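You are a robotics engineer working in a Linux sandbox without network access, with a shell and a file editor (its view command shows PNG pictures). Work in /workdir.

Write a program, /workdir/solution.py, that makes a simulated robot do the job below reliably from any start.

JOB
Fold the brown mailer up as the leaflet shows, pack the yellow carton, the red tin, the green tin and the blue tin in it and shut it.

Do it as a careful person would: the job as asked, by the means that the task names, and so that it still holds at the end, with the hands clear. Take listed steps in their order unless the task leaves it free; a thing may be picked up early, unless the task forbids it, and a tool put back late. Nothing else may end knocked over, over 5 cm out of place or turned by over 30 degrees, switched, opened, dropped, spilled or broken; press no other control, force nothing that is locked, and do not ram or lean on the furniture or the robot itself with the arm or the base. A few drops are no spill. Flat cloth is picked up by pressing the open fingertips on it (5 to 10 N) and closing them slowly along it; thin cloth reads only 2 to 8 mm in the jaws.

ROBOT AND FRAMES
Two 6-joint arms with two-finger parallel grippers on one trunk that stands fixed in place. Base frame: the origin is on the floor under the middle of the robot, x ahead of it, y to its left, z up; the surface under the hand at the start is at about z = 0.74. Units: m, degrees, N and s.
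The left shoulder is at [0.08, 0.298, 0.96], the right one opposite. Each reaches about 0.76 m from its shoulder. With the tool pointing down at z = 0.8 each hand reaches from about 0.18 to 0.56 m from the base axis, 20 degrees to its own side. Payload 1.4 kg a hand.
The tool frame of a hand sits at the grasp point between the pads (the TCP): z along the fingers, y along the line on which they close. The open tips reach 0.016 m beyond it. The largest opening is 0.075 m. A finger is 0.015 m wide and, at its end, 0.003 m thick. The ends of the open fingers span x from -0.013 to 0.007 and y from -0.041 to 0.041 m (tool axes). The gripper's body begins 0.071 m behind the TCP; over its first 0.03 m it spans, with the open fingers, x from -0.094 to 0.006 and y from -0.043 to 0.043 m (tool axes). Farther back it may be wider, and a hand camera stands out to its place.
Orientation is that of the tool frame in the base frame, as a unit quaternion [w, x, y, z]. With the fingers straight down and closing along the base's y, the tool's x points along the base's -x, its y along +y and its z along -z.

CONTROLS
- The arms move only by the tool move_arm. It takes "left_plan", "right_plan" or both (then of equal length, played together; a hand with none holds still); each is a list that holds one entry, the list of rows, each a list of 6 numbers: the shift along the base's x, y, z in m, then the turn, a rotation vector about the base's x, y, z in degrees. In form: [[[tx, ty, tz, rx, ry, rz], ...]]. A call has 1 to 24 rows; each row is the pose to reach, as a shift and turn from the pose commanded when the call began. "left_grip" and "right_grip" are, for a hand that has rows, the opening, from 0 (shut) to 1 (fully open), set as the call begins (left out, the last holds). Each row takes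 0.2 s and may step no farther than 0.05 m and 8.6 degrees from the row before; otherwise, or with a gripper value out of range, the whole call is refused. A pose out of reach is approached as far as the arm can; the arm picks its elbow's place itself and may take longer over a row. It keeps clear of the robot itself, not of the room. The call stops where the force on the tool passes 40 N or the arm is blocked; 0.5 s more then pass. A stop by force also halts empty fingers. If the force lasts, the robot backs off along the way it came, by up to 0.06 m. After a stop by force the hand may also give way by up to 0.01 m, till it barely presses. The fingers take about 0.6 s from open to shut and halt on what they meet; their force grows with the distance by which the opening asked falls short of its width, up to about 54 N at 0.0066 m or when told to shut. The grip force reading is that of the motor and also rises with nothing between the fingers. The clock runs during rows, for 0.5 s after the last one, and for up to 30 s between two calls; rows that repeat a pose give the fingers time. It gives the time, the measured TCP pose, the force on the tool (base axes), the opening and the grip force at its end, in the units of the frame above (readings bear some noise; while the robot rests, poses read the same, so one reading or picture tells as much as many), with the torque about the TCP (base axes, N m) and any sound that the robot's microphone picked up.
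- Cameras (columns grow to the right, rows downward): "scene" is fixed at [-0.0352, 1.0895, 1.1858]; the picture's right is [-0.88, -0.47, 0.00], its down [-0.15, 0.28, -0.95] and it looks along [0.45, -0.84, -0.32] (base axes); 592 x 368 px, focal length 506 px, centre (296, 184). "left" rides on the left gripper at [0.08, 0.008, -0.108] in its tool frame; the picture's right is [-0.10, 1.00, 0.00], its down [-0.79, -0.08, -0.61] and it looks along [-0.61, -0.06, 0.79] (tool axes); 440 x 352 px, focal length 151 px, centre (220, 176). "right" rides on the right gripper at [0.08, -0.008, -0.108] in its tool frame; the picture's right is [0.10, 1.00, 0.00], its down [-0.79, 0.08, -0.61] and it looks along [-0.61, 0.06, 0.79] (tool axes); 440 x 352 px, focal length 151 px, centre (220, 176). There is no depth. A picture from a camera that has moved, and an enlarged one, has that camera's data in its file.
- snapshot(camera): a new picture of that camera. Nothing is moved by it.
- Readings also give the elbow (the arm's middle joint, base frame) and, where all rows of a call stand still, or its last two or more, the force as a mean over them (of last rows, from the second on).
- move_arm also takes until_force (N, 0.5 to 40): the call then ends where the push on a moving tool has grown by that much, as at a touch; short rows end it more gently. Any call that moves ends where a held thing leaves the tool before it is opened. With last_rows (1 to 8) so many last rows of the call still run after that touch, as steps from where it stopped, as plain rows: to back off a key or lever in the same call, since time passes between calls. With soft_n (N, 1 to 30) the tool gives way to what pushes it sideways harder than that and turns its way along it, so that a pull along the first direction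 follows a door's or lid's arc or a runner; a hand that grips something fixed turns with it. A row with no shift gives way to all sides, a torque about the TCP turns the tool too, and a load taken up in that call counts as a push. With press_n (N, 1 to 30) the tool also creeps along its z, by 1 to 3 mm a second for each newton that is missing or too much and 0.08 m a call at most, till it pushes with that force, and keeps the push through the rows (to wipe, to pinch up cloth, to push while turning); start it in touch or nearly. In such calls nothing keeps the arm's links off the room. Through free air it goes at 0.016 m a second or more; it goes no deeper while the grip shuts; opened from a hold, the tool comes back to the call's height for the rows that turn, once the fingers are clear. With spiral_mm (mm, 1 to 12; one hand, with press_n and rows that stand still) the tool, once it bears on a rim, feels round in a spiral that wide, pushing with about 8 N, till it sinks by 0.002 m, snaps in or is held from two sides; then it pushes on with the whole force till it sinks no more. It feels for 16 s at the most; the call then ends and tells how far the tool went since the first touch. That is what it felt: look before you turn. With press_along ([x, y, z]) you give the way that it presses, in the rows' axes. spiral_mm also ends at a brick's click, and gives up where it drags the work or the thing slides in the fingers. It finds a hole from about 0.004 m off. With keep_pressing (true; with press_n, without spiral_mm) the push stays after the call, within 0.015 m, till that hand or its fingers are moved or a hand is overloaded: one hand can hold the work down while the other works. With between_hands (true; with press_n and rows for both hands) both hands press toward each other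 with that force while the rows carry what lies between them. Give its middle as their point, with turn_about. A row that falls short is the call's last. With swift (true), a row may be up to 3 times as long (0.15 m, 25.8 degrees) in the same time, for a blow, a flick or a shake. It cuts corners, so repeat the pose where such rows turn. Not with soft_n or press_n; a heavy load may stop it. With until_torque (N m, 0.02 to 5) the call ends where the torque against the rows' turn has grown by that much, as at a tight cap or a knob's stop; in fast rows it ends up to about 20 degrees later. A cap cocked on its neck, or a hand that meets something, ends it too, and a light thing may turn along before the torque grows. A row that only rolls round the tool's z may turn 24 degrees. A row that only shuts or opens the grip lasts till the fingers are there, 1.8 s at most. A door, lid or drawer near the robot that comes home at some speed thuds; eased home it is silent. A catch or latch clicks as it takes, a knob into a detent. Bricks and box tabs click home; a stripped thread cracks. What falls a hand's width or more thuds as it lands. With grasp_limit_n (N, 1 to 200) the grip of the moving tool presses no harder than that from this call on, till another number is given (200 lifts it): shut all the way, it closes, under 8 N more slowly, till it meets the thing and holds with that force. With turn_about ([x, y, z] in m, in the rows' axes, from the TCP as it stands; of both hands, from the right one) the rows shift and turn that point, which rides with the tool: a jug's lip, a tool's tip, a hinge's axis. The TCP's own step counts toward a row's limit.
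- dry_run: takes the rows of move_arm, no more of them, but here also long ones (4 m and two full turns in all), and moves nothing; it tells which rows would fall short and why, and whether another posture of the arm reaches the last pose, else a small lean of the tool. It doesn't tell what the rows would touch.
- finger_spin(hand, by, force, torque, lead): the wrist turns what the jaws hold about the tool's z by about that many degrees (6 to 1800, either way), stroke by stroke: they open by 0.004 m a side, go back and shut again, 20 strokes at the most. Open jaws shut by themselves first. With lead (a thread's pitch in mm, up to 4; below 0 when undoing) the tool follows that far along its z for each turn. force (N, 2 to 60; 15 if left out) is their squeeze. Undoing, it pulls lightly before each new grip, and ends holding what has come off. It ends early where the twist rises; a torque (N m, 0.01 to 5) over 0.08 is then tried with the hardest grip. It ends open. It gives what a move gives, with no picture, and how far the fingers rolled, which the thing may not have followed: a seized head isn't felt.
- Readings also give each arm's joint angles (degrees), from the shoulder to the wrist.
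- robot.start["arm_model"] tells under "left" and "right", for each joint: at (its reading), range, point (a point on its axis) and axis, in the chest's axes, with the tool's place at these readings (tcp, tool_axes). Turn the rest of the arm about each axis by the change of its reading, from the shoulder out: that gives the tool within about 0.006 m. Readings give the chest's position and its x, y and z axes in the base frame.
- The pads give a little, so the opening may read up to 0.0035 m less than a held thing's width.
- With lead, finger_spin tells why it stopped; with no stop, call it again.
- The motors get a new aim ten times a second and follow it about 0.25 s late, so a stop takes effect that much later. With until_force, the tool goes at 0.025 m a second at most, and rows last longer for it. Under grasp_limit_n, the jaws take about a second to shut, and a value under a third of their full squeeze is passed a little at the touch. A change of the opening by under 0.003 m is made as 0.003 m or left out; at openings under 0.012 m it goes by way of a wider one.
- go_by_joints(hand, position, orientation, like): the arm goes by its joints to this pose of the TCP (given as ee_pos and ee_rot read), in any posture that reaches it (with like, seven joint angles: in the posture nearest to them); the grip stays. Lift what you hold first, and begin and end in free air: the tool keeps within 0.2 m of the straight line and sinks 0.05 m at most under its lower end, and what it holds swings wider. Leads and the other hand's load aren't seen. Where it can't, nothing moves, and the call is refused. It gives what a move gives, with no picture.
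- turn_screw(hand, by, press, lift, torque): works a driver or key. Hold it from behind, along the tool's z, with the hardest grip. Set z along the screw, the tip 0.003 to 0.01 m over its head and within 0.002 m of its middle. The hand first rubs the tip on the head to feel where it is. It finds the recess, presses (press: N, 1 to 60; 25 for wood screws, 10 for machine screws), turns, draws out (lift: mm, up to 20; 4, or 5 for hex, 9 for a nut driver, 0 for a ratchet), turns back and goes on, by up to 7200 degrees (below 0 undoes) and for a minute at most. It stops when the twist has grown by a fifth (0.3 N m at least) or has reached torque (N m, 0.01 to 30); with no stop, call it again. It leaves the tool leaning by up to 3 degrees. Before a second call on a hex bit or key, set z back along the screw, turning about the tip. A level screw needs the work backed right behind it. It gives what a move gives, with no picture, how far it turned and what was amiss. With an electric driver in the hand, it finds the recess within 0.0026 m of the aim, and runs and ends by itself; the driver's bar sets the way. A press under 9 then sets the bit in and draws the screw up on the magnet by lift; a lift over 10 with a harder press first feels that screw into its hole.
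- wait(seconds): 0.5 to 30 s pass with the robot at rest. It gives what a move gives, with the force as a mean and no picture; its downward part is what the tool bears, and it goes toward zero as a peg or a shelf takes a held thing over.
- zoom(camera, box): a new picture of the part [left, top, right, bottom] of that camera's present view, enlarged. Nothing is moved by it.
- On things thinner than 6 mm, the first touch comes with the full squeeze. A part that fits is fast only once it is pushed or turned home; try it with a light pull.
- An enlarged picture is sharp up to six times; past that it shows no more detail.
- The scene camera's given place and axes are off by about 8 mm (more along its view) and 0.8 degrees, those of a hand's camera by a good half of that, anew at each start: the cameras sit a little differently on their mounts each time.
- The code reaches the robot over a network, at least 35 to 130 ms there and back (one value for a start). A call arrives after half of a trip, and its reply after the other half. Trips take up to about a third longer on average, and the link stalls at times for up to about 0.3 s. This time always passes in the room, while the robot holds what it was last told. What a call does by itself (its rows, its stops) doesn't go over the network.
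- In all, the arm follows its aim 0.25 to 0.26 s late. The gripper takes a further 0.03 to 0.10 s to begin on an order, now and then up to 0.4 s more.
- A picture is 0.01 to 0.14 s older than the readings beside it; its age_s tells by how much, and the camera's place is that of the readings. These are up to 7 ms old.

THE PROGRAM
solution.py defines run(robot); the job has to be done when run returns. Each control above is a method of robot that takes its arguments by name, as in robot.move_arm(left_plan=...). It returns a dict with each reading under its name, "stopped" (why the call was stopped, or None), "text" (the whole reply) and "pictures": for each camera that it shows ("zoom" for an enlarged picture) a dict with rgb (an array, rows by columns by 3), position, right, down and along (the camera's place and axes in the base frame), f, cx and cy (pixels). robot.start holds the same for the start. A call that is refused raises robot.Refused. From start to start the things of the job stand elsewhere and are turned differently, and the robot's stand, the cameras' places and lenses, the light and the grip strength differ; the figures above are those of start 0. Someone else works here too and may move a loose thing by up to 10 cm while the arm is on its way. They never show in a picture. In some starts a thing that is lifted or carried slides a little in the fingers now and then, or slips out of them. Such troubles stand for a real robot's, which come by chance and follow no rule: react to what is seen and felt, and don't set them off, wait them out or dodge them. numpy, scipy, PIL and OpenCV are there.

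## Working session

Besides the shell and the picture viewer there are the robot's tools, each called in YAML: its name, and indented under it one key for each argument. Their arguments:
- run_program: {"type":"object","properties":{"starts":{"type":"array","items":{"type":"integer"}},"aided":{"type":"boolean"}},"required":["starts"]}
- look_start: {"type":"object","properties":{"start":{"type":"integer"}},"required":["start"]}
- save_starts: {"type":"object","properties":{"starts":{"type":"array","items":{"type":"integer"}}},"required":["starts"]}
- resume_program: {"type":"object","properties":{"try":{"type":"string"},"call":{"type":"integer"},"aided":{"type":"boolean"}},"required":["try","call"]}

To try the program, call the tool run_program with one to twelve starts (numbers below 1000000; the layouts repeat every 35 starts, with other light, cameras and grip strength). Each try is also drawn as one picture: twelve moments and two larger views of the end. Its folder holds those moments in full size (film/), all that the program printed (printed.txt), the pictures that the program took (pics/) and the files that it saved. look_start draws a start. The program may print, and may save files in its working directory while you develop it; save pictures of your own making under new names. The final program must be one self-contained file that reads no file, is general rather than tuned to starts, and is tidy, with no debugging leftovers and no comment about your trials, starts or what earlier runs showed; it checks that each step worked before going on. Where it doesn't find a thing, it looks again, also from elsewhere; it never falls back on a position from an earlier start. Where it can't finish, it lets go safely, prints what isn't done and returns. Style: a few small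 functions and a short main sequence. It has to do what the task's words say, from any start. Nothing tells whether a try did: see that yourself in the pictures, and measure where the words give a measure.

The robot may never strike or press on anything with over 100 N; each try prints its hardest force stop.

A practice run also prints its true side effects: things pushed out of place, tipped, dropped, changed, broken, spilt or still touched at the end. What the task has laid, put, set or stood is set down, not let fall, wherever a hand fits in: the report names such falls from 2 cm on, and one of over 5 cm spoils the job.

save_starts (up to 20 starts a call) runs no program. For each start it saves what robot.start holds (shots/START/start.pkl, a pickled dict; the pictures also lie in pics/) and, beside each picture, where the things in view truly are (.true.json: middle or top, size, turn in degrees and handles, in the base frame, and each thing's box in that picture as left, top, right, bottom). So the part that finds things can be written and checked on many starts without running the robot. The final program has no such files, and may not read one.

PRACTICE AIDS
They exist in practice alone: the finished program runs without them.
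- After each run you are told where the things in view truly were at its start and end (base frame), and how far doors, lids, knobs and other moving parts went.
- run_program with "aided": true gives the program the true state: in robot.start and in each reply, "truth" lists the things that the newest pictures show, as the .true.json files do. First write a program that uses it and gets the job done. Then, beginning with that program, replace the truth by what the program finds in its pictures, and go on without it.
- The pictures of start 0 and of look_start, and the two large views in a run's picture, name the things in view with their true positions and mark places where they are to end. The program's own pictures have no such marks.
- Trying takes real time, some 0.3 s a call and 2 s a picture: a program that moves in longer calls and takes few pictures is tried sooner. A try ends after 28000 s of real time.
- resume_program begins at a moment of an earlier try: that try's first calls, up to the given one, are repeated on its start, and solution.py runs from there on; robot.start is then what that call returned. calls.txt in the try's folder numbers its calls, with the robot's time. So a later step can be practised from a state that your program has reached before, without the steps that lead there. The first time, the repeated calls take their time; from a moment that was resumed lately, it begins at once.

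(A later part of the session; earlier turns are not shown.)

```bash
cd /workdir; cat src/75_goods.py src/86_steps.py src/88_main.py
```

```text
# ---------------------------------------------------------------- moving the goods

PAD = np.array([-0.001, 0, 0.008])
LOOKOUTS = np.array([(0.4, 0.33, 0), (0.36, 0.55, 0), (0.55, 0.25, 0), (0.3, 0.1, 0)]) + TABLE * Z
PACKED = {'yellow carton': (-0.008, -0.058), 'red tin': (0.02, 0.025), 'green tin': (-0.027, 0.055), 'blue tin': (-0.027, -0.004)}


def ring(middle, radius):
    return middle + radius * np.c_[COMPASS, np.zeros(len(COMPASS))]


def locate(cell, names, first=None):
    """Find items in a hand's picture; failing that, look from other places."""
    arms, missing = sorted(cell.arms.values(), key=lambda arm: arm is not first), list(names)
    for arm, lookout in [(arm, None) for arm in arms] + [(arm, at) for at in LOOKOUTS for arm in arms]:
        if lookout is not None:
            cell.park(cell.other(arm))
            cell.look_at(arm, ring(lookout * [1, arm.side, 1], 0.2), lookout * [0.7, arm.side, 1] + 0.36 * Z)
        view = cell.view(arm)
        missing = [name for name in missing if not cell.spot(arm, view, name)]
        if lookout is not None or arm is arms[-1]:
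            missing = [name for name in missing if not look_closer(cell, view, name)]
        if not missing:
            return
    raise Failed(f'the {missing[0]} is nowhere to be seen')


def look_closer(cell, view, name):
    """Look from close by, past the robot's plate, at an item that half shows in this view. Tells whether it is there."""
    item, miss = find_item(view, name)
    if miss > 0.025:
        return False
    foot = item.place[:3, 3]
    arm = cell.arms['left' if foot[1] > 0 else 'right']
    cell.park(cell.other(arm))
    cell.look_at(arm, ring(foot, 0.05), foot + [0.6 * (0.42 - foot[0]), 0, 0.19])
    return cell.spot(arm, cell.view(arm), name)


def grasp_ways(cell, arm, item, hold, places, gap, rolls, start=None):
    """The best way down to the item at one of these places (pairs of cost and pose), however it may be turned there."""
    spins, ways = pose(R=[rot(Z, spin) for spin in range(0, 360, 15 if item.round else 180)]), []
    for roll, (cost, place) in itertools.product(rolls, places):
        tools = place @ spins @ turn_about(-np.sign(roll) * item.size[1] / 2 * Y, X, roll) @ hold
        swings = np.abs(arm.joints_for(tools) - arm.joints_for(tools if start is None else start)).max(1)
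        ways += [(cost + abs(roll) / 4 + max(swing - 60, 0) / 60, [moved(tool, rise * Z) for rise in (0.075, 0.04, 0)])
                 for tool, swing in zip(tools, swings)]
    return rank(cell, arm, ways, [cell.mailer] * 3, gap, ignored=flat_panels([cell.mailer]), beside=cell.other(arm).parked_balls())


def plan_move(cell, name, targets):
    """The strokes that take an item and that put it at one of the targets; both None where there is no way."""
    item, plans = cell.items.pop(name), []
    for pitch, cost in {0: 0, -12: 0.2, -24: 0.5, -33: 1, -42: 1.5, 12: 1, 24: 2}.items():
        R = rot(Y, pitch) @ DOWN
        hold = pose((0.014 + abs(pitch) / 18000) * Z - R @ PAD, R)
        for arm in cell.arms.values():
            if not plans or max(plan[0] for plan in plans) < 23.5 - cost:
                plans += [(take.score + put.score - cost, take, put)
                          for take in grasp_ways(cell, arm, item, hold, [(0, item.place)], item.size[1] + 0.02, (0, -10, 10))
                          for put in grasp_ways(cell, arm, item, hold, targets, item.size[1], (0, -7, 7, -14, 14), take.tools[0])]
    cell.items[name] = item
    return max(plans, key=lambda plan: plan[0], default=[None] * 3)[1:]


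def nudge_ways(cell, name):
    """Ways to slide an item toward the middle of a hand's reach, with the shut fingertips on its top."""
    item, strokes = cell.items.pop(name), []
    foot, shifts = item.place[:3, 3], ring(0, 0.06)[::2]
    room = [other.distance(foot + shifts) for other in cell.items.values()] + [cell.mailer.clearance(foot + shifts), cell.room_at(foot + shifts)]
    turns = [(leaning(lean, toward, spin), cost) for lean, toward, spin, cost in choices(near(30, 15, 2, 0.3), near(0, 45, 4, 0), near(0, 45, 4, 0))]
    for arm in cell.arms.values():
        costs = 100 * np.linalg.norm((foot + shifts - [0.38, 0.3 * arm.side, TABLE]) * [1, 0.3, 1], axis=1) + 200 * np.maximum(0.045 - np.min(room, 0), 0)
        ways = [(costs[i] + cost, moved(touch(R, foot + item.size * Z + shifts[i] / 6, Z), [0.01 * Z - 0.03 * R[:, 2], 0 * Z, shifts[i], shifts[i] + 0.03 * Z]))
                for i in np.argsort(costs)[:5] for R, cost in turns]
        strokes += rank(cell, arm, ways, [cell.mailer] * 4, beside=cell.other(arm).parked_balls())
    cell.items[name] = item
    return strokes


def hover(cell, name, arm, tools, gap):
    """Come over an item through these poses, and find it anew. Tells whether it still lies about where it did."""
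    planned = cell.items[name].place
    for first in (True, False):
        cell.park(cell.other(arm))
        cell.travel(arm, tools[0], gap)
        cell.follow(arm, tools[-1:], pace=0.012, rest=1)
        if first:
            locate(cell, [name], arm)
        if not within(planned, cell.items[name].place, 0.012, 181):
            return False
        if within(arm.tool, tools[-1], 0.02, 10) and within(cell.other(arm).tool, cell.other(arm).parked, 0.02, 5):
            break
    return True


def nudge(cell, name):
    """Slide an item that no grasp reaches to a better place."""
    stroke, planned = max(nudge_ways(cell, name), key=lambda way: way.score, default=None), cell.items[name].place
    if stroke is None:
        raise Failed(f'the {name} is out of reach')
    if hover(cell, name, stroke.arm, stroke.tools[:1], 0):
        arm, tools = stroke.arm, moved(stroke.tools, offset(planned, cell.items[name].place)[:3])
        cell.follow(arm, [moved(tools[1], 0.008 * Z)], rest=1)
        cell.settle(arm)
        arm.push = -5 * Z
        cell.follow(arm, tools[1:2], pace=0.004, rest=1)
        cell.follow(arm, tools[2:3], pace=0.005, rest=1)
        let_go(cell, arm, 0.03 * Z)
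        locate(cell, [name], arm)


def lower(cell, arm, tool):
    """Come straight down to a pose. Tells whether the hand got there."""
    try:
        cell.follow(arm, [moved(tool, 0.026 * Z)], pace=0.012, rest=1)
        cell.settle(arm)
        if not cell.follow(arm, [moved(tool, 0.006 * Z)], pace=0.006, rest=1) or distance(arm.tool, arm.aim)[0] > 0.007:
            return False
        cell.make_up(arm, most=0.5)
        return cell.follow(arm, [tool], pace=0.004, rest=1)
    except Failed:
        return False


def take_item(cell, name, targets):
    """Grasp an item where it now lies and lift it. Returns the stroke that puts it down, or None if that failed."""
    take, put = plan_move(cell, name, targets)
    if take is None:
        return nudge(cell, name)
    arm, planned = take.arm, cell.items[name]
    stayed, item = hover(cell, name, arm, take.tools[:2], planned.size[1] + 0.022), cell.items[name]
    turn = 0 if item.round else (offset(planned.place, item.place)[5] + 90) % 180 - 90
    if not stayed or abs(turn) > 10:
        return None
    tool = pose(item.place[:3, 3], rot(Z, turn)) @ moved(take.tools[2], -planned.place[:3, 3])
    cell.follow(arm, [moved(tool, 0.04 * Z)])
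    if lower(cell, arm, tool):
        cell.follow(arm, [tool], grip=0, rest=5, grasp_limit_n=20)
        if holds(arm, item):
            del cell.items[name]
            arm.load = np.array([[*apply(inv(tool) @ item.place, item.size * [x, 0, 0.5]), 0.022] for x in (-0.25, 0.25)])
            cell.follow(arm, [moved(tool, 0.06 * Z)], pace=0.012)
            return put
    release(cell, arm, item)
    return None


def holds(arm, item):
    return abs(arm.gap - item.size[1] + 0.001) < 0.004


def release(cell, arm, item):
    cell.follow(arm, [arm.aim], grip=item.size[1] + 0.007, rest=3, grasp_limit_n=200)
    arm.load = np.zeros((0, 4))
    cell.follow(arm, [moved(arm.aim, 0.075 * Z)], pace=0.012)


def set_down(cell, put, item):
    """Carry an item to its place for as long as it stays in the jaws, let go, and see where it lies."""
    arm = put.arm
    if holds(arm, item):
        cell.travel(arm, put.tools[0])
    if holds(arm, item):
        lower(cell, arm, moved(put.tools[2], -0.001 * Z))
    spot = np.r_[apply(arm.aim, PAD)[:2], TABLE + 0.016]
    release(cell, arm, item)
    cell.look_at(arm, ring(spot, 0.036), spot + [-0.04, 0, 0.228])
    locate(cell, [item.name], arm)


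def back_off(cell):
    """Set down what a hand holds, and take the hands back from whatever they are at."""
    for arm in cell.arms.values():
        if len(arm.load):
            lower(cell, arm, moved(arm.tool, (TABLE + 0.008 - arm.tip[2]) * Z))
            arm.load = np.zeros((0, 4))
        if cell.gaps(arm, arm.q[None])[0] < 0.02:
            withdraw(cell, arm)


def move_item(cell, name, targets, arrived):
    """Bring an item to one of the targets, till it is seen at a point that counts as arrived."""
    for _ in range(8):
        item = cell.items[name]
        try:
            put = take_item(cell, name, targets)
            if put is None:
                continue
            set_down(cell, put, item)
        except Failed:
            back_off(cell)
            locate(cell, [name])
        if arrived(cell.items[name].place[:3, 3]):
            return
    raise Failed(f'the {name} could not be put in its place')


def clear_away(cell, shapes):
    """Set aside the goods that the mailer would meet as it goes through these shapes. Tells whether there were any."""
    def in_the_way(points, margin):
        room = np.array([shape.clearance(points) for shape in shapes])
        return (room.min(0) < np.minimum(room[0] - 0.004, margin - 0.02)) | (room[-1] < margin)

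    names = [name for name, item in cell.items.items() if in_the_way(item.place[:3, 3], 0.08)]
    for name in names:
        spots = np.array([(x, y, TABLE) for x in np.arange(0.26, 0.52, 0.04) for y in np.arange(-0.64, 0.62, 0.04)])
        room = [cell.items[other].distance(spots) for other in cell.items.keys() - {name}] + [shapes[0].clearance(spots), cell.room_at(spots)]
        spots = spots[cell.borne(spots, 0.05) & (np.min(room, 0) > 0.07) & ~in_the_way(spots, 0.1) & (np.abs(spots[:, 1] + 0.08) > 0.41)]
        costs = 10 * np.linalg.norm(spots - cell.items[name].place[:3, 3], axis=1) + 10 * np.abs(spots[:, 0] - 0.36)
        move_item(cell, name, [(costs[i] - costs.min(), on_table(*spots[i, :2], yaw)) for i in np.argsort(costs)[:4]
                               for yaw in ((0,) if cell.items[name].round else (0, 45, 90, 135))], lambda point: not in_the_way(point, 0.08))
    return bool(names)


def inside(mailer, point):
    return PANELS['base'].beyond(apply(inv(mailer.place), point)) < -0.015


def spots_inside(cell, name):
    """Free places for an item in the box, as near as may be to the one that leaves room for the others."""
    steps, (length, width, _) = np.arange(-40, 41) * 0.003, GOODS[name]
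    spots = np.array(sorted(itertools.product(steps, steps, [CARD]), key=np.linalg.norm)) + [*PACKED[name], 0]
    ends = spots + np.array([1, -1])[:, None, None] * (length - width) / 2 * X
    room = [other.distance(apply(cell.mailer.place, ends)) for other in cell.items.values() if other.name != name]
    spots = spots[((np.min(room, 0) > width / 2 + 0.002) & (np.abs(ends) < [0.034, 0.062, 1]).all(-1)).all(0)][:30:6]
    if not len(spots):
        raise Failed(f'there is no room in the box for the {name}')
    return [(1200 * np.linalg.norm(spot - spots[0]), cell.mailer.place @ pose(spot)) for spot in spots]


def not_packed(cell):
    """The goods that neither hand sees in the box."""
    missing, middle = list(GOODS), cell.mailer.place[:3, 3]
    for arm in sorted(cell.arms.values(), key=lambda arm: np.linalg.norm(arm.tip - middle)):
        if missing:
            cell.park(cell.other(arm))
            cell.look_at(arm, ring(middle, 0.06), middle + [-0.03, 0.03 * arm.side, 0.25])
            view = cell.view(arm)
            found = {name: find_item(view, name) for name in missing}
            missing = [name for name, (item, miss) in found.items() if miss > 0.025 or not inside(cell.mailer, item.place[:3, 3])]
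    return missing


# ---------------------------------------------------------------- the steps of the leaflet

class Fold:
    """One step: the hands and strokes that can do it, the other hand's hold, and the crease angles that it leaves.

    It has worked where the first of these creases stands within the span. A step that serves another is due whenever that one is.
    """

    def __init__(self, what, hands, ways, play, hold, leaves, span, serves=None):
        self.what, self.hands, self.ways, self.play, self.hold = what, hands, ways, play, hold
        self.leaves, self.span, self.serves = leaves, span, serves

    def angle(self, mailer):
        return mailer.angles[next(iter(self.leaves))]

    def stands(self, cell):
        return self.span[0] <= self.angle(cell.mailer) <= self.span[1]

    def due(self, cell):
        return self.serves.due(cell) if self.serves else not self.stands(cell)

    def plan(self, cell):
        """The best stroke with its hold, and their score; None where there is no way."""
        strokes, plans = [stroke for name in self.hands for stroke in self.ways(cell, cell.arms[name])], []
        for stroke in sorted(strokes, key=lambda stroke: -stroke.score):
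            if self.hold is None:
                return stroke.score, stroke, None
            if not plans or stroke.score + 6 > max(plan[0] for plan in plans):
                plans += [(stroke.score + hold.score, stroke, hold)
                          for hold in self.hold.ways(cell, cell.other(stroke.arm), stroke.shapes, stroke.balls())]
        return max(plans, key=lambda plan: plan[0], default=None)

    def do(self, cell, stroke, hold):
        """Play the stroke, clear the hands away, and look at what came of it. Tells whether it has worked."""
        busy, played = (hold or stroke).arm, False
        cell.park(cell.other(busy))
        try:
            if hold:
                self.hold.take(cell, hold)
                busy = stroke.arm
            self.play(cell, stroke)
            played = True
        except Failed:
            withdraw(cell, busy)
        if hold and busy is stroke.arm:
            self.hold.leave(cell, hold.arm)
        was, leaves = cell.mailer.angles, {name: a for name, a in self.leaves.items() if name not in cell.locked}
        spans = {name: (was[name] - 12, was[name] + 40) for name in HINGES if name in cell.loose and 'wing' in name}
        spans |= {name: (min(a, was[name]) - 12, max(a, was[name]) + 12) for name, a in leaves.items()}
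        cell.mailer = cell.mailer.folded(leaves if played else {})
        cell.inspect(spans)
        return played and self.stands(cell)


class Pry(Fold):
    """A step that only has to get a panel's edge off the table, by whichever crease."""

    def __init__(self, name, width, alongs, roll, force, rest, least):
        super().__init__('pry up the ' + name, SIDE, partial(pry_ways, name=name, width=width, alongs=alongs, best=roll),
                         partial(pry_up, force=force), None, {name: rest}, (least, 360))

    def angle(self, mailer):
        return sum(mailer.angles[name] for name in lineage(*self.leaves))


class Raise(Fold):
    """A step that has to leave a side half up, and its upper part bent over."""

    def __init__(self, side):
        super().__init__(f'raise the {side} side', [side], side_raise_ways, raise_side,
                         Press((0, -0.02, 0.02), SIDE[side] * np.array([-0.03, -0.06, 0])), side_angles(side, 50, 50, 24), (35, 100))

    def angle(self, mailer):
        outer, top, inner = (mailer.angles[name] for name in self.leaves)
        return min(outer, top + inner - 10)


class Latch(Fold):
    """A step that rolls a side over till its tabs are heard to click, which fixes its ears and the end walls too."""

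    def __init__(self, side, hold):
        leaves = dict.fromkeys([side + part for part in (' outer', ' top', ' inner', ' front ear', ' back ear')] + ['front', 'back'], 90)
        super().__init__(f'roll over the {side} side', [side], side_roll_ways, partial(roll_side, hold=hold), hold, leaves, (80, 100))

    def due(self, cell):
        return not cell.locked.issuperset(self.leaves)

    def do(self, cell, stroke, hold):
        if not super().do(cell, stroke, hold) or cell.clicks < 2:
            return False
        cell.mailer, cell.clicks = cell.mailer.folded(self.leaves), 0
        cell.locked |= set(self.leaves)
        cell.loose -= cell.locked
        return True


def ear(side, end, far=155, serves=None):
    """An ear has to stand square: farther out it would jam the side wall as that comes up."""
    return Fold(f'turn in the {side} {end} ear', [side], partial(ear_ways, end=end, far=far), partial(sweep, free=2, back=4, lag=0.01),
                Press((0, -0.02, 0.02), SIDE[side] * np.array([0, -0.03, -0.06])), {f'{side} {end} ear': 90, end: 84}, (62, 120), serves)


def straight_wing(side):
    name = side + ' wing'
    return Fold(f'straighten the {name}', [side], partial(flap_ways, name=name, points={(0.205, 0.127): 0}, far={name: -24}, rest={name: -2}),
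                turn_flap, Press((0, -0.02, 0.02), SIDE[side] * np.array([-0.06, -0.03, -0.15])), {name: -2}, (-20, 10))


def wing(side):
    return Fold(f'fold the {side} wing', [side], wing_ways, partial(squeeze_flap, back=4), Pinch(), {side + ' wing': 93}, (84, 112))


END_WALLS = [
    Pry('right wing', 0.0568, near(0.017, 0.012, 1, 2), 42, 21, 17, 9),
    Pry('front', 0.0646, {-0.05: 0, 0.05: 0, -0.075: 2, 0.075: 2}, 50, 27, 26, 10),
    Fold('fold up the front wall', SIDE, front_wall_ways, partial(sweep, free=2, back=5, most=1.3, way=Z, seconds=25),
         Press((0.04, 0.055), (0, -0.04, 0.04)), {'front': 87, 'left front ear': -20, 'right front ear': -20}, (81, 105)),
    Fold('lift the lid', ['right'], lid_lift_ways, partial(sweep, free=3, back=2, way=Z),
         Press((0, -0.015), (0.03, 0.06, 0)), {'back': 50, 'lid': 4, 'right wing': 25}, (36, 105)),
    Fold('fold up the back wall', ['right'], back_wall_ways, partial(sweep, free=2, back=5, most=1.3, seconds=25),
         Press((0, 0.02, -0.02), (0.19, 0.205)), {'back': 88, 'right wing': 20, 'left wing': 0, 'left back ear': -17, 'right back ear': -17}, (81, 105)),
    straight_wing('right')]
RAISING = {side: Raise(side) for side in SIDE}
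SIDE_WALLS = [
    *[Pry(side + ' inner', 0.0643, {0: 0, -0.008: 1}, 42, 24, 18, 7) for side in SIDE],
    *[ear(side, end) for side in SIDE for end in ('back', 'front')], *map(straight_wing, SIDE),
    Fold('draw the end walls upright', ['right'], upright_ways, draw_upright, None, {'front': 88, 'back': 88}, (80, 105), RAISING['left']),
    RAISING['left'], Latch('left', RAISING['left'].hold),
    *[ear('right', end, 148, RAISING['right']) for end in ('back', 'front')],
    RAISING['right'], Latch('right', Pinch())]
TUCK_WAYS = partial(flap_ways, name='tuck', points={(0.278, 0.06): 0, (0.278, 0.04): 1, (0.278, 0.02): 2})
FLAPS = [
    Fold('stand the lid up', SIDE, partial(TUCK_WAYS, far={'lid': -32}, rest={'lid': 0}), turn_flap, RidgePress(), {'lid': 0}, (-45, 13)),
    Fold('fold the tuck', SIDE, partial(TUCK_WAYS, far={'tuck': 105, 'lid': -40}, rest={'tuck': 62, 'lid': 8}), turn_flap,
         Pinch(), {'tuck': 62, 'lid': -3}, (48, 115)),
    Fold('crimp the tuck', SIDE, crimp_ways, partial(squeeze_flap, back=6), None, {'tuck': 82, 'lid': 4}, (72, 115)),
    wing('left'), wing('right')]
LID = [Fold('shut the lid', SIDE, shut_ways, shut_lid, None, {'lid': 90, 'tuck': 90}, (84, 100))]


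# ---------------------------------------------------------------- the job

def places(xs, ys, yaws):
    """Places for the mailer, the best first; the arguments are families of values with costs."""
    return [on_table(x, y, yaw) for x, y, yaw, _ in sorted(choices(xs, ys, yaws), key=lambda mix: mix[-1])]


def next_stop(cell, goal):
    """Where the mailer can slide to on its way to the goal: the goal itself, a place short of the leaflet, or None."""
    def free(start, end):
        room = [cell.room_at(shape.rim()).min() for shape in cell.mailer.at(start).slid(end, 9)]
        return min(room) > min(room[0] - 0.004, 0.012) and room[-1] > 0.012 and cell.borne(end[:3, 3], 0.07)

    here, way = cell.mailer.place, offset(cell.mailer.place, goal)
    shares = sorted(itertools.product((1, 0.6, 0.3, 0), (1, 1.4), (1, 0.5, 0)), key=lambda share: np.abs(np.subtract(share, 1)).sum())
    stops = (shifted(here, way * [x, y, 0, 0, 0, yaw]) for x, y, yaw in shares)
    return next((stop for stop in stops if free(stop, goal) and free(here, stop)), None) if free(goal, goal) else None


def rehearse(cell, folds, place):
    """How many of these folds could be done in turn with the mailer at this place and the goods out of the way."""
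    stage = copy.copy(cell)
    stage.mailer, stage.items, stage.variety = cell.mailer.at(place), {}, 0
    for count, fold in enumerate(folds):
        if fold.due(stage):
            if fold.plan(stage) is None:
                return count
            stage.mailer = stage.mailer.folded(fold.leaves)
    return len(folds)


def choose_place(cell, folds, candidates):
    """The number of the first place at which all of these folds can be done, or else the most of them."""
    counts = {}
    for number, place in enumerate(candidates):
        if next_stop(cell, place) is not None:
            counts[number] = rehearse(cell, folds, place)
            if counts[number] == len(folds) or len(counts) > 8 and any(counts.values()):
                break
    if not any(counts.values()):
        raise Failed(f'there is no room to {folds[0].what}')
    return max(counts, key=counts.get)


def bring(cell, goal):
    """Slide the mailer to a place, with the goods out of its way."""
    for _ in range(6):
        stop = next_stop(cell, goal)
        if stop is not None and clear_away(cell, cell.mailer.slid(stop, 7) + [cell.mailer.at(goal)]):
            cell.inspect()
        if stop is None or within(cell.mailer.place, goal, 0.012, 3):
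            return
        ways, play = (pull_ways, pull) if cell.mailer.angles['left outer'] > 80 else (drag_ways, drag)
        paths = (cell.mailer.slid(blend(cell.mailer.place, stop, share), 7) for share in (1, 0.6, 0.3))
        strokes = next(filter(None, (ways(cell, shapes) for shapes in paths)), None)
        if strokes is None:
            return
        try:
            play(cell, strokes)
            cell.mailer = strokes[0].shapes[-1]
        except Failed:
            back_off(cell)
        cell.inspect()


def attempt(cell, fold, place, plan):
    """Try a fold once, by this plan or else after bringing the mailer to this place. Tells whether it has worked."""
    try:
        if not plan:
            bring(cell, place)
            plan = fold.plan(cell)
        return bool(plan) and fold.do(cell, *plan[1:])
    except Failed:
        back_off(cell)
        cell.inspect()
        return False


def work(cell, folds, candidates):
    """Do these folds in turn, moving the mailer where it leaves no room; after a failure, go over them anew in other ways."""
    number, place, failures, untried = 0, None, [0] * len(folds), [list(candidates) for _ in folds]
    while number < len(folds):
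        fold, cell.variety = folds[number], min(3 * failures[number], 9)
        if fold.due(cell):
            stay = place is not None and within(cell.mailer.place, place, 0.03, 10) and failures[number] not in (4, 6)
            plan = stay and fold.plan(cell)
            if not plan:
                place = untried[number].pop(choose_place(cell, folds[number:], untried[number]))
            if not attempt(cell, fold, place, plan):
                failures[number] += 1
                if failures[number] > 7:
                    raise Failed(f'the hands did not manage to {fold.what}')
                number = -1
        number += 1
    cell.variety = 0


def find_things(cell):
    calibrate(cell)
    locate(cell, GOODS)
    cell.inspect()


def fold_walls(cell):
    work(cell, END_WALLS, places({0.39: 0, 0.41: 1, 0.37: 1, 0.355: 3}, {-0.1: 0, -0.06: 0.6, -0.14: 0.5, -0.18: 2}, {-42: 0, -50: 0.7, -36: 1.2}))
    work(cell, SIDE_WALLS, places({0.39: 0, 0.405: 1.5, 0.375: 1.4, 0.35: 3}, near(-0.07, 0.04, 3, 0.5), {1: 0, 8: 1.5, -7: 2, 16: 4}))


def pack(cell):
    missing = list(GOODS)
    for _ in range(3):
        for name in missing:
            move_item(cell, name, spots_inside(cell, name), partial(inside, cell.mailer))
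        missing = not_packed(cell)
        if not missing:
            cell.items = {}
            return cell.inspect()
        locate(cell, missing)
    raise Failed(f'the {missing[0]} does not stay in the box')


def shut(cell):
    work(cell, FLAPS, places(near(0.36, 0.02, 2, 1), near(-0.07, 0.04, 2, 0.5), near(0, 12, 1, 1.5)) + [cell.mailer.place])
    work(cell, LID, places(near(0.36, 0.02, 2, 1), {-0.03: 0, -0.07: 0.5, -0.11: 2}, {-40: 0, -50: 0.7, -30: 1.2}))


def let_be(cell):
    """Let go of everything, and bring the hands clear as far as may be."""
    try:
        back_off(cell)
        for arm in cell.arms.values():
            cell.park(arm)
    except Failed:
        print('The hands could not be brought clear.')


JOB = {'finding the things': find_things, 'folding the mailer': fold_walls, 'packing it': pack, 'shutting it': shut}


def run(robot):
    cell, left = Cell(robot), list(JOB)
    try:
        for step in JOB.values():
            step(cell)
            left.pop(0)
    except (Failed, robot.Refused) as why:
        print(f'Stopped, as {why}. Not done: {", ".join(left)}.')
        if cell.mailer is not None:
            let_be(cell)
```

```bash
cd /workdir; cat src/30_vision.py src/50_cell.py
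```

```text
# ---------------------------------------------------------------- seeing the mailer

def stated_pose(picture):
    R = Rotation.from_matrix(np.array([picture['right'], picture['down'], picture['along']]).T).as_matrix()
    return pose(picture['position'], R)


CARD_COLOUR, TABLE_COLOUR = np.array([255, 217, 168]), np.array([74, 87, 102])


class Tint:
    """What a camera does to colours: the gains that undo its cast, and whether it washes the card out to white."""

    def __init__(self, view=None, blank=None):
        self.gains, self.washed = np.ones(3), False
        if view is not None:
            within_it = silhouette(view, blank) > 0
            beside = ~within_it & (cv2.dilate(within_it.astype(np.uint8), np.ones((61, 61))) > 0)
            sound = (view.rgb.max(2) < 245) & (view.rgb.min(2) > 20)
            casts = np.log(np.vstack([view.rgb[sound & within_it & (view.warmth > 0.08)] / CARD_COLOUR,
                                      view.rgb[sound & beside & (view.warmth < -0.05)] / TABLE_COLOUR, np.ones((200, 3))]))
            self.gains = np.exp(np.median(casts.mean(1, keepdims=True) - casts, 0))
            self.washed = (self.white(view.rgb) & within_it).sum() > 0.15 * within_it.sum()

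    @staticmethod
    def white(rgb):
        return (rgb[..., 0] > 248) & (rgb.min(2) > 195)

    def undone(self, rgb):
        return np.where(self.washed & self.white(rgb)[..., None], CARD_COLOUR, rgb * self.gains).astype(np.float32)


class View:
    """A picture, the best guess of its camera's pose, and the doubt of that guess (mm, degrees)."""

    def __init__(self, picture, tint, camera=None, doubt=(15, 4)):
        self.guess = self.camera = stated_pose(picture) if camera is None else camera
        self.doubt = np.repeat(doubt, 3)
        self.f, self.centre = picture['f'], np.array([picture['cx'], picture['cy']]) - 0.5
        self.rgb = cv2.GaussianBlur(tint.undone(picture['rgb']), (0, 0), 0.7)
        red, _, blue = np.moveaxis(self.rgb, -1, 0)
        self.warmth = (red - blue) / (red + blue + 10)
        self.tone = red - 0.5 * blue
        tins = cv2.dilate((colour_mask(self, 'blue') | colour_mask(self, 'green')).astype(np.uint8), np.ones((5, 5)))
        self.card = (self.warmth > 0.14).astype(np.float32) - ((self.warmth < -0.06) & (tins == 0))

    def project(self, points):
        local = apply(inv(self.camera), points)
        return self.f * local[..., :2] / np.maximum(local[..., 2:], 1e-3) + self.centre

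    def rays(self, pixels):
        flat = (np.asarray(pixels, float) - self.centre) / self.f
        return np.concatenate([flat, np.ones_like(flat[..., :1])], -1) @ self.camera[:3, :3].T

    def on_level(self, pixels, height):
        rays = self.rays(pixels)
        return self.camera[:3, 3] + rays * (height - self.camera[2, 3]) / np.minimum(rays[..., 2:], -1e-3)

    def box_round(self, point, width):
        """The part of the picture that shows this width (m) round a point."""
        size = np.array(self.card.shape[::-1])
        half = size / 2 * np.clip(self.f * width / max(apply(inv(self.camera), point)[2], 0.01) / size[0], 0.12, 1)
        centre = np.clip(self.project(point), half, size - half)
        return [int(edge) for edge in (*centre - half, *centre + half)]

    @staticmethod
    def sample(image, pixels, outside=np.nan):
        return map_coordinates(image, [pixels[..., 1], pixels[..., 0]], order=1, cval=outside)


def outline_in(view, mailer):
    """The mailer's edge points that stand against the background in this view, with their normals in the picture."""
    frames, eye, points = np.array(list(mailer.frames.values()))[EDGE_PANEL], view.camera[:3, 3], mailer.rim()
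    out, face = (frames[:, :3, :3] @ EDGE_NORMAL[..., None])[..., 0], frames[:, :3, 2]
    across = unit(np.cross(np.cross(out, face), points - eye))
    across *= np.sign(dot(across, out))[:, None]
    points = points + CARD / 2 * np.where(EDGE_CREASE[:, None], across, face * np.sign(dot(face, eye - points))[:, None])
    pixels = view.project(points)
    good = (apply(inv(view.camera), points)[:, 2] > 0.03) & np.isfinite(view.sample(view.tone, pixels))
    good[good] = np.isinf(mailer.hits(eye, (points + 0.002 * across)[good]).min(1))
    good[good] = np.isfinite(mailer.hits(eye, (points - 0.004 * across)[good]).min(1))
    along = unit(view.project(points + 0.001 * np.cross(out, face)) - pixels)
    normals = along[:, ::-1] * [1, -1]
    normals *= np.sign(dot(normals, view.project(points + 0.001 * across) - pixels))[:, None]
    return points[good], normals[good], EDGE_PANEL[good]


def edge_misses(view, points, normals, reach):
    """How far along its normal the edge of the card lies from each point (pixels; not a number where none shows)."""
    steps = np.linspace(-reach, reach, 61)
    line = view.project(points)[:, None] + steps[:, None] * normals[:, None]

    def read(image, shift):
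        return view.sample(image, line + shift * normals[:, None])

    card_ends = (read(view.warmth, -3) > 0.1) & (read(view.warmth, 4) < -0.06)
    drop = np.nan_to_num(np.where(card_ends, read(view.tone, -1) - read(view.tone, 1), 0))
    best = (drop * (1 - 0.3 * (steps / reach) ** 2)).argmax(1)
    return np.where((drop.max(1) > 10) & (best > 0) & (best < 60), steps[best], np.nan)


def edge_rows(view, mailer, reach):
    """Misses of the outline, and how they change with the mailer's place, its creases and the camera's pose."""
    points, normals, panels = outline_in(view, mailer)
    misses = edge_misses(view, points, normals, reach)
    points, normals, panels, misses = (a[np.isfinite(misses)] for a in (points, normals, panels, misses))
    local = apply(inv(view.camera), points)
    pull = np.c_[normals, -dot(normals, local[:, :2]) / local[:, 2]] * view.f / local[:, 2:] @ view.camera[:3, :3].T

    def turning(centre, axis):
        return np.radians(dot(pull, np.cross(axis, points - centre)))

    columns = [pull[:, 0] / 1000, pull[:, 1] / 1000, turning(mailer.place[:3, 3], Z)]
    columns += [turning(mailer.point(name, 0, 0), mailer.way(name, PANELS[name].axis)) * CARRIES[panels, i]
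                for i, name in enumerate(HINGES)]
    camera = np.c_[-pull / 1000, np.array([-turning(view.camera[:3, 3], axis) for axis in (X, Y, Z)]).T]
    return misses, np.array(columns).T, camera


def fit_mailer(views, guess, loose=None, slide=(5, 2), reaches=(16, 16, 10, 10, 6, 4, 3, 3)):
    """Fit the mailer and the cameras to the edges in the views.

    loose gives the doubt of crease angles (degrees), slide that of the place (mm, degrees).
    Returns the mailer, with the number of edge points that agree.
    """
    doubt = np.r_[slide[0], slide[0], slide[1], [(loose or {}).get(name, 0.01) for name in HINGES],
                  np.ravel([view.doubt for view in views])]
    own, x, mailer = 3 + len(HINGES), np.zeros(len(doubt)), guess
    for reach in reaches:
        firmness, push, agree = np.diag(doubt ** -2.0), -x / doubt ** 2, 0
        for i, view in enumerate(views):
            misses, shape, camera = edge_rows(view, mailer, reach)
            rows = np.zeros((len(misses), len(x)))
            rows[:, :own], rows[:, own + 6 * i:own + 6 * i + 6] = shape, camera
            scatter, step = max(reach / 4, 0.6), np.zeros(len(x))
            for _ in range(4):
                weights = 0.3 / (scatter ** 2 + (misses - rows @ step) ** 2)
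                step = np.linalg.solve(np.diag(doubt ** -2.0) + rows.T * weights @ rows, rows.T @ (weights * misses))
            firmness, push = firmness + rows.T * weights @ rows, push + rows.T @ (weights * misses)
            agree += (np.abs(misses) < 1).sum()
        x += np.linalg.solve(firmness, push)
        mailer = Mailer(shifted(guess.place, np.r_[x[:2] / 1000, 0, 0, 0, x[2]]),
                        {name: guess.angles[name] + change for name, change in zip(HINGES, x[3:])})
        for view, change in zip(views, x[own:].reshape(-1, 6)):
            view.camera = shifted(view.guess, np.r_[change[:3] / 1000, change[3:]])
    mailer.agree = agree
    return mailer


def silhouette(view, mailer):
    mask, back = np.zeros(view.card.shape, np.uint8), inv(view.camera)
    for name, panel in PANELS.items():
        corners = apply(back @ mailer.frames[name], panel.outline)
        if corners[:, 2].min() < 0.02:
            corners = [p for a, b in zip(corners, np.roll(corners, -1, 0))
                       for p in [a] * int(a[2] > 0.02) + [a + (b - a) * (0.02 - a[2]) / (b[2] - a[2] + 1e-12)] * int((a[2] > 0.02) != (b[2] > 0.02))]
        if len(corners):
            corners = np.array(corners)
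            cv2.fillConvexPoly(mask, np.int32(16 * (view.f * corners[:, :2] / corners[:, 2:] + view.centre)), 1, shift=4)
    return mask


def table_share(views, mailer):
    """How much of what the mailer should hide is seen to be table."""
    seen = np.concatenate([view.card[silhouette(view, mailer) > 0] for view in views])
    return ((seen < 0).sum() + 100) / (np.count_nonzero(seen) + 100)


def match_silhouette(views, guess, spans):
    """Slide the mailer, and turn some creases within their spans, till its silhouettes best cover the card."""
    pixel_areas = [(1000 * np.linalg.norm(view.camera[:3, 3] - guess.place[:3, 3]) / view.f) ** 2 for view in views]

    def score(shape):
        masks = [silhouette(view, shape) for view in views]
        covered = [cv2.mean(view.card, mask)[0] * cv2.countNonZero(mask) for view, mask in zip(views, masks)]
        return np.dot(covered, pixel_areas) - 3 * sum(abs(shape.angles[name] - guess.angles[name]) for name in spans)

    mailer, ways = guess, np.array([sign * np.eye(6)[i] * size for i, size in ((0, 1), (1, 1), (5, 300)) for sign in (1, -1)])
    for steps in ((0.032, 0.016, 0.008, 0.004), (0.008, 0.004)):
        for step in steps:
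            last = None
            while mailer is not last:
                last, mailer = mailer, max([mailer] + [mailer.at(shifted(mailer.place, way * step)) for way in ways], key=score)
        for name, (low, high) in spans.items():
            mailer = max([mailer] + [mailer.folded({name: a}) for a in np.arange(low, high, 4)], key=score)
    return mailer


CELL = 0.005
GRID = np.stack(np.meshgrid(np.arange(-0.3, 1.3, CELL), np.arange(-0.9, 1.0, CELL), TABLE, indexing='ij'), -1)[:, :, 0]


def around(reach):
    span = np.arange(-reach, reach + 1) * CELL
    return np.stack(np.meshgrid(span, span, 0, indexing='ij'), -1)[:, :, 0]


def match_shape(evidence, shape, yaws):
    """The place on the table at which a shape best matches a map of it, and the share that matches."""
    half, found = len(shape) // 2, (-np.inf,)
    for yaw in yaws:
        turned = cv2.warpAffine(shape.astype(np.float32), cv2.getRotationMatrix2D((half, half), float(yaw), 1), shape.shape)
        _, score, _, (j, i) = cv2.minMaxLoc(cv2.matchTemplate(evidence.astype(np.float32), turned, cv2.TM_CCORR))
        found = max(found, (score, *GRID[i + half, j + half, :2], yaw))
    return on_table(*found[1:]), found[0] / np.abs(shape).sum()


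def find_blank(views, yaws=np.arange(-180, 180, 4)):
    """Rough place of the flat blank: the best match of its shape with brown on blue in the views."""
    warmths = [view.sample(view.warmth, view.project(GRID), 0) for view in views]
    beyond = np.min([panel.beyond(around(68)) for panel in PANELS.values()], 0)
    place, share = match_shape(sum((warmth > 0.14) * 1.0 - (warmth < -0.1) for warmth in warmths),
                               np.where(beyond < 0.001, 1, np.where(beyond < 0.04, -1, 0)), yaws)
    return Mailer(place), share


# ---------------------------------------------------------------- seeing the leaflet and the goods

LEAFLET_WIDTH, LEAFLET_HEIGHT, LEAFLET_LEAN = 0.425, 0.27, 0.13
GOODS = {'yellow carton': (0.075, 0.04, 0.022), 'red tin': (0.048, 0.048, 0.02),
         'green tin': (0.048, 0.048, 0.02), 'blue tin': (0.048, 0.048, 0.02)}
COMPASS = np.array([(cosd(a), sind(a)) for a in range(0, 360, 15)])


def map_table(views):
    """For each cell of the grid, how many views show the blue table there, and how many show something brighter."""
    blue, bright = np.zeros((2, *GRID.shape[:2]))
    for view in views:
        pixels = view.project(GRID)
        warmth, light = view.sample(view.warmth, pixels), view.sample(view.rgb[..., 0], pixels, 0)
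        table = (warmth < -0.07) & (light > 20)
        if table.any():
            blue, bright = blue + table, bright + ((warmth > -0.05) & (light > 1.5 * np.median(light[table])))
    return blue, bright


def find_room(views, blank):
    """How near to the robot and how far from it the table reaches, and the pose of the leaflet's lower right corner."""
    blue, bright = map_table(views)
    ends, inside = GRID[(blue > len(views) / 10).sum(1) < 20, 0, 0], blank.place[0, 3]
    near_end, far_end = ends[ends < inside].max(initial=0), ends[ends > inside].min(initial=1)
    x, y, _ = np.moveaxis(around(60), -1, 0)
    strip = (np.abs(x) < 0.028) & (np.abs(y) < LEAFLET_WIDTH / 2 + 0.04)
    foot = strip * np.where((x > 0) & (np.abs(y) < LEAFLET_WIDTH / 2), 1.0, -1.0) * np.where(y < -0.17, 3, 1)
    paper = bright * (GRID[..., 0] < far_end - 0.04) * (blank.clearance(GRID) > 0.012)
    place, _ = match_shape((paper - blue) / (paper + blue + 1) * (GRID[..., 1] > -0.05), foot, np.arange(-30, 31, 2))
    return (near_end, far_end), place @ pose(-LEAFLET_WIDTH / 2 * Y)


class Item:
    """One of the goods, with the pose of the middle of its foot."""

    def __init__(self, name, place):
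        self.name, self.place, self.size, self.round = name, place, np.array(GOODS[name]), 'tin' in name

    def coloured(self):
        """Corners of the coloured part: all of the carton, or the lid of a tin."""
        rim = COMPASS if self.round else [(1, 1), (1, -1), (-1, -1), (-1, 1)]
        return np.array([(x / 2, y / 2, z) for x, y in rim for z in (0.6 * self.round, 0.97)]) * self.size

    def distance(self, points):
        local = apply(inv(self.place), points)
        beyond = np.abs(local - self.size * Z / 2) - self.size / 2
        if self.round:
            beyond[..., 0] = beyond[..., 1] = (np.hypot(local[..., 0], local[..., 1]) - self.size[0] / 2) / 2 ** 0.5
        return np.linalg.norm(np.maximum(beyond, 0), axis=-1)


def colour_mask(view, name):
    red, green, blue = np.moveaxis(np.log(view.rgb + 8), -1, 0)
    red, blue = red - green, blue - green
    return {'yellow': (blue < -0.62) & (red < 0.35), 'red': (red > 0.48) & (blue > -0.35),
            'green': (red < -0.33) & (blue < -0.05), 'blue': (blue > 0.35) & (red < -0.1)}[name.split()[0]]


def find_item(view, name, height=TABLE):
    """The item that best fits a patch of its colour in the view, and how well (m); None where there is no such patch."""
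    mask = colour_mask(view, name)
    count, labels = cv2.connectedComponents(cv2.dilate(mask.astype(np.uint8), np.ones((9, 9))))
    sizes = np.bincount(labels[mask], minlength=count)
    corners, fits = Item(name, np.eye(4)).coloured(), []
    for label in [label for label in np.argsort(-sizes)[:2] if sizes[label] >= 12]:
        pixels = np.argwhere(mask & (labels == label))[:, ::-1]
        extent, start = (pixels @ COMPASS.T).max(0) + 0.4, view.on_level(pixels.mean(0), height + 0.015)
        scale, ray = apply(inv(view.camera), start)[2] / view.f, view.camera[:3, 3] - start

        def place(x):
            return pose([start[0] + x[0] / 1000, start[1] + x[1] / 1000, height], rot(Z, x[2]))

        def misses(x):
            return np.r_[((view.project(apply(place(x), corners)) @ COMPASS.T).max(0) - extent) * scale * 1000, x[2] * 1e-4]

        for yaw in (0,) if 'tin' in name else (0, 45, 90, 135):
            fit = least_squares(misses, [0, 0, yaw], loss='soft_l1', f_scale=1.5, max_nfev=20)
            fits.append((np.abs(fit.fun).mean() / 1000 + 0.003 * ray @ ray / ray[2], Item(name, place(fit.x))))
    return min(fits, key=lambda fit: fit[0])[::-1] if fits else (None, np.inf)


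# ---------------------------------------------------------------- both arms in the room

class Cell:
    """The robot and what it knows of the table."""

    def __init__(self, robot):
        self.robot = robot
        self.arms = {name: Arm(name, robot.start) for name in SIDE}
        self.tints, self.scene = {}, None
        self.mailer, self.leaflet, self.table, self.items = None, None, (0, 1), {}
        self.loose, self.locked, self.clicks, self.variety = set(), set(), 0, 0
        self.random = np.random.default_rng(0)

    def other(self, arm):
        return self.arms[OTHER[arm.name]]

    def borne(self, points, margin=0.01):
        return (points[..., 0] > self.table[0] + margin) & (points[..., 0] < self.table[1] - margin)

    def room_at(self, points):
        """Distance from the points to the robot's plate and post, the wall and the leaflet."""
        x, y, z = np.moveaxis(apply(inv(self.leaflet), points), -1, 0)
        face = (z * LEAFLET_LEAN - x * LEAFLET_HEIGHT) / np.hypot(LEAFLET_LEAN, LEAFLET_HEIGHT)
        return np.min([box_distance(points, (-0.08, -0.44, 0.8), (0.16, 0.44, 0.86)) - 0.02,
                       box_distance(points, (-0.08, -0.03, 0.8), (-0.01, 0.03, 2)) - 0.02, self.table[1] - points[..., 0],
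                       np.max([face, -y, y - LEAFLET_WIDTH, z - LEAFLET_HEIGHT], 0) - 0.005], 0)

    def fixed_gaps(self, balls):
        """Least gap of each posture to the room and the goods."""
        centres, radii = balls
        gaps = self.room_at(centres)
        for item in self.items.values():
            gaps = np.minimum(gaps, item.distance(centres))
        return (gaps - radii).min(-1)

    def gaps(self, arm, q, gap=None):
        """Least gap of each posture to anything, the table, the mailer and the other arm included."""
        centres, radii = balls = arm.balls(q, gap)
        other = self.other(arm)
        gaps = np.minimum(centres[..., 2] - TABLE, self.mailer.clearance(centres)) - radii
        return np.min([gaps.min(-1), self.fixed_gaps(balls), 2 * own_room(q),
                       ball_gaps(coarse(balls), coarse(other.balls(other.q))) - 0.01], 0)

    def play(self, postures, grip=None, **options):
        """Send each arm's postures as rows. Tells whether all of them ran."""
        arms = list(postures)
        rows = np.stack([arm.commands(postures[arm]) for arm in arms], 1)
        steps = in_steps([[arm.command for arm in arms], *rows], 0.048, 8.3)
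        if grip is not None:
            options |= {arm.name + '_grip': min(grip / FULL_GAP, 1) for arm in arms}
        for part in np.split(steps, range(24, len(steps), 24)):
            plans = {arm.name + '_plan': [[offset(arm.command, row).tolist() for row in part[:, i]]] for i, arm in enumerate(arms)}
            reply = self.robot.move_arm(**plans, **options)
            self.clicks += str(reply.get('heard')).count('click')
            for arm in self.arms.values():
                arm.read(reply)
            short = [arm for arm in self.arms.values() if reply['stopped'] or f'{arm.name} hand out of reach' in reply['text']]
            for arm, last in zip(arms, part[-1]):
                arm.command, arm.goal = last, postures[arm][-1]
            for arm in short:
                arm.command = arm.reading
                if arm in arms or not arm.push.any():
                    arm.slacken()
            for arm in short:
                if arm.push.any():
                    self.play({arm: np.array([arm.goal] * 2)})
            if any(word in (reply['stopped'] or '') for word in ('limit', 'blocked')):
                raise Failed('a hand bumped into something')
            if short:
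                return False
        return True

    def follow_both(self, ways, pace=0.008, rest=0, **options):
        """Move tools through true poses on straight lines, by pace a row."""
        rows = in_steps([[arm.aim for arm in ways], *zip(*ways.values())], pace, min(pace * 800, 7))
        rows = np.concatenate([rows] + [rows[-1:]] * rest)
        return self.play({arm: arm.joints_for(rows[:, i]) for i, arm in enumerate(ways)}, **options)

    def follow(self, arm, tools, **options):
        return self.follow_both({arm: tools}, **options)

    def make_up(self, arm, ways=1, most=1.0):
        """Lead the soft joints by what they stay behind their aim, in these ways. Returns how far that is (m)."""
        miss = offset(arm.tool, arm.aim) * ways
        arm.lead = arm.lead + arm.joints_for(shifted(arm.tool, miss)) - arm.q
        arm.lead = arm.lead / max(np.abs(arm.lead / MOST_LEAD).max() / most, 1)
        return np.linalg.norm(miss[:3])

    def settle(self, arm, within=0.001):
        for _ in range(3):
            if distance(arm.aim, arm.tool)[0] < within:
                break
            self.make_up(arm, most=0.6)
            self.follow(arm, [arm.aim], rest=1)

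    def shove(self, arm, tools, most=1.0, lag=0.03, **options):
        """Follow poses against a springy load, which may hold the tool back by the lag at most."""
        for tool in tools:
            if not self.follow(arm, [tool], **options):
                self.follow(arm, [tool], **options)
            if self.make_up(arm, most=most) > lag:
                raise Failed('the card does not give way')

    def route(self, arm, goal, gap=None, room=0.02):
        """Postures that lead to the goal posture clear of everything, or None."""
        start = arm.q
        near = np.minimum(self.gaps(arm, np.array([start, goal]), gap) - 0.002, room)

        def line(a, b):
            return np.linspace(a, b, int(np.abs(b - a).max() / 1.5) + 2)

        def free(a, b):
            q = line(a, b)
            need = np.min([near[i] + 0.001 * np.abs(q - end).max(1) for i, end in enumerate((start, goal))], 0)
            return all((self.gaps(arm, q[i::3], gap) >= np.minimum(need[i::3], room)).all() for i in range(min(3, len(q))))

        above = [arm.joints_for(moved(arm.tool_at(q), rise * Z)) for rise in (0.035, 0.07) for q in (start, goal)]
        corners = search_route(start, goal, free, above, self.random)
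        return corners and np.vstack([line(a, b)[1:] for a, b in zip(corners, corners[1:])])

    def travel(self, arm, tool, grip=None):
        """Bring the tool to a true pose through free air."""
        goal = arm.joints_for(tool)
        for _ in range(3):
            joints = self.route(arm, goal, None if grip is None else max(grip, arm.gap))
            if joints is None:
                break
            arm.slacken()
            arrived = self.play({arm: np.vstack([joints[2::3], goal, goal])}, grip)
            if not within(arm.command, arm.reading, 0.008, 2.2):
                arm.command = arm.reading
            elif arrived:
                return
        raise Failed(f'the {arm.name} hand finds no free way')

    def park(self, arm):
        """Bring a hand out of the other one's way."""
        if not within(arm.tool, arm.parked, 0.02, 5):
            self.travel(arm, arm.parked)

    def look_at(self, arm, points, eye):
        """Bring a hand's camera about to this place, with as many of these points in view as may be."""
        turns = self.random.uniform([-130, -45, -45], [130, 30, 45], (8000, 3))
        R, eyes = Rotation.from_euler('zyx', turns, degrees=True).as_matrix() @ DOWN, self.random.normal(eye, 0.035, (8000, 3))
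        tools = pose(eyes - R @ arm.eye[:3, 3], R)
        joints, (right, down, ahead, _) = arm.joints_for(tools), np.moveaxis(inv(tools @ arm.eye) @ np.insert(points, 3, 1, 1).T, 1, 0)
        seen = (np.abs(right) < 1.3 * ahead) & (down > -1.05 * ahead) & (down < -0.12 * ahead)
        cost = 30 * np.linalg.norm(eyes - eye, axis=1) + 0.01 * np.linalg.norm(joints - arm.q, axis=1) - 10 * seen.mean(1)
        best = np.argsort(cost)[joint_room(joints)[np.argsort(cost)] > 8][:400]
        best = best[self.gaps(arm, joints[best]) > 0.03][:40]
        if len(best):
            hidden = [(self.mailer.hits(eyes[i], points) < 0.95).any(1).mean() for i in best]
            self.travel(arm, tools[best[np.argmin(cost[best] + 10 * np.array(hidden))]])

    def scene_view(self):
        """An enlarged picture of the mailer from the scene camera."""
        box = self.scene.box_round(self.mailer.point('back', 0, 0, 0) + 0.05 * Z, 0.7)
        return View(self.robot.zoom(camera='scene', box=box)['pictures']['zoom'], self.tints['scene'], self.scene.camera, (0.3, 0.03))

    def look(self, spans=()):
        """Learn the mailer's place and loose creases anew, some of them within these spans. Tells whether it is all as it seems."""
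        views = [self.view(arm) for arm in self.arms.values()] + [self.scene_view()]
        seen = fit_mailer(views, match_silhouette(views, self.mailer, dict(spans)), {name: 5 if name in spans else 3 for name in self.loose})
        if table_share(views, seen) > 0.06:
            return False
        self.mailer = seen
        for name, (arm, view) in itertools.product(self.items, zip(self.arms.values(), views)):
            item, miss = find_item(view, name)
            if miss < 0.007 and distance(item.place, self.items[name].place)[0] > 0.025:
                self.spot(arm, view, name)
        return True

    def spot(self, arm, view, name):
        """Learn an item's place from a hand's view, enlarged round it. Tells whether it is there."""
        item, miss = find_item(view, name)
        if miss < 0.025:
            item, miss = find_item(self.view(arm, view.box_round(item.place[:3, 3] + 0.01 * Z, 0.18)), name)
        if miss < 0.0035:
            self.items[name] = item
        return miss < 0.0035

    def inspect(self, spans=()):
        """Look the mailer over from both sides; where it is not as expected, from other places too."""
        self.loose |= set(spans)
        for height in (0.3, 0.36, 0.26):
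            for arm in sorted(self.arms.values(), key=lambda arm: -arm.tip[2]):
                self.look_at(arm, self.mailer.rim()[::25], self.mailer.place[:3, 3] + [0.04 * arm.side - 0.05, 0.28 * arm.side, height])
            if self.look(spans):
                return
            spans = {name: (-30, 120) for name in HINGES if name in self.loose}
        raise Failed('the mailer is not as it should be')

    def view(self, arm, box=None, doubt=(2, 0.3)):
        if box is None:
            picture = self.robot.snapshot(camera=arm.name)['pictures'][arm.name]
        else:
            picture = self.robot.zoom(camera=arm.name, box=[int(b) for b in box])['pictures']['zoom']
        return View(picture, self.tints[arm.name], arm.camera, doubt)


def search_route(start, goal, free, hints, random):
    """Corners of a free way between two postures: two trees grow, to the hints and then at random, till they meet."""
    if free(start, goal):
        return [start, goal]
    trees = [[[start]], [[goal]]]
    for turn in range(600):
        grown, facing = trees[turn % 2], trees[1 - turn % 2]
        aim = start + random.random() * (goal - start) + random.normal(0, 1, 6) * [25, 25, 25, 25, 20, 30]
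        aim = np.clip(aim - [0, 15, 0, 0, 0, 0], JOINT_RANGE[:, 0] + [5, 5, 8, 5, 20, 5], JOINT_RANGE[:, 1] - 5)
        branch = min(grown, key=lambda way: np.linalg.norm(way[-1] - aim))
        step = branch[-1] + (aim - branch[-1]) * min(1, random.choice([8, 25, 50]) / np.linalg.norm(aim - branch[-1]))
        if turn < len(hints) and joint_room(hints[turn]) > 3:
            branch, step = grown[-1], hints[turn]
        if not free(branch[-1], step):
            continue
        grown.append(branch + [step])
        meeting = min(facing, key=lambda way: np.linalg.norm(way[-1] - step))
        if free(step, meeting[-1]):
            return shortened((grown[-1] + meeting[::-1])[::1 - 2 * (turn % 2)], free)
    return None


def shortened(corners, free):
    """The same way without needless corners, and with wide swings drawn in."""
    kept = [0]
    while kept[-1] < len(corners) - 1:
        kept.append(next(j for j in range(len(corners) - 1, kept[-1], -1) if j == kept[-1] + 1 or free(corners[kept[-1]], corners[j])))
    corners = [corners[i] for i in kept]
    for i in list(range(1, len(corners) - 1)) * 4:
        way = unit(corners[i + 1] - corners[i - 1])
        swing = corners[i] - corners[i - 1] - way * np.clip(way @ (corners[i] - corners[i - 1]), 0, way @ (corners[i + 1] - corners[i - 1]))
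        tight = corners[i] - 0.6 * swing
        if np.linalg.norm(swing) > 20 and free(corners[i - 1], tight) and free(tight, corners[i + 1]):
            drawn = corners[i] - 0.35 * swing
            if free(corners[i - 1], drawn) and free(drawn, corners[i + 1]):
                corners[i] = drawn
    return corners
```

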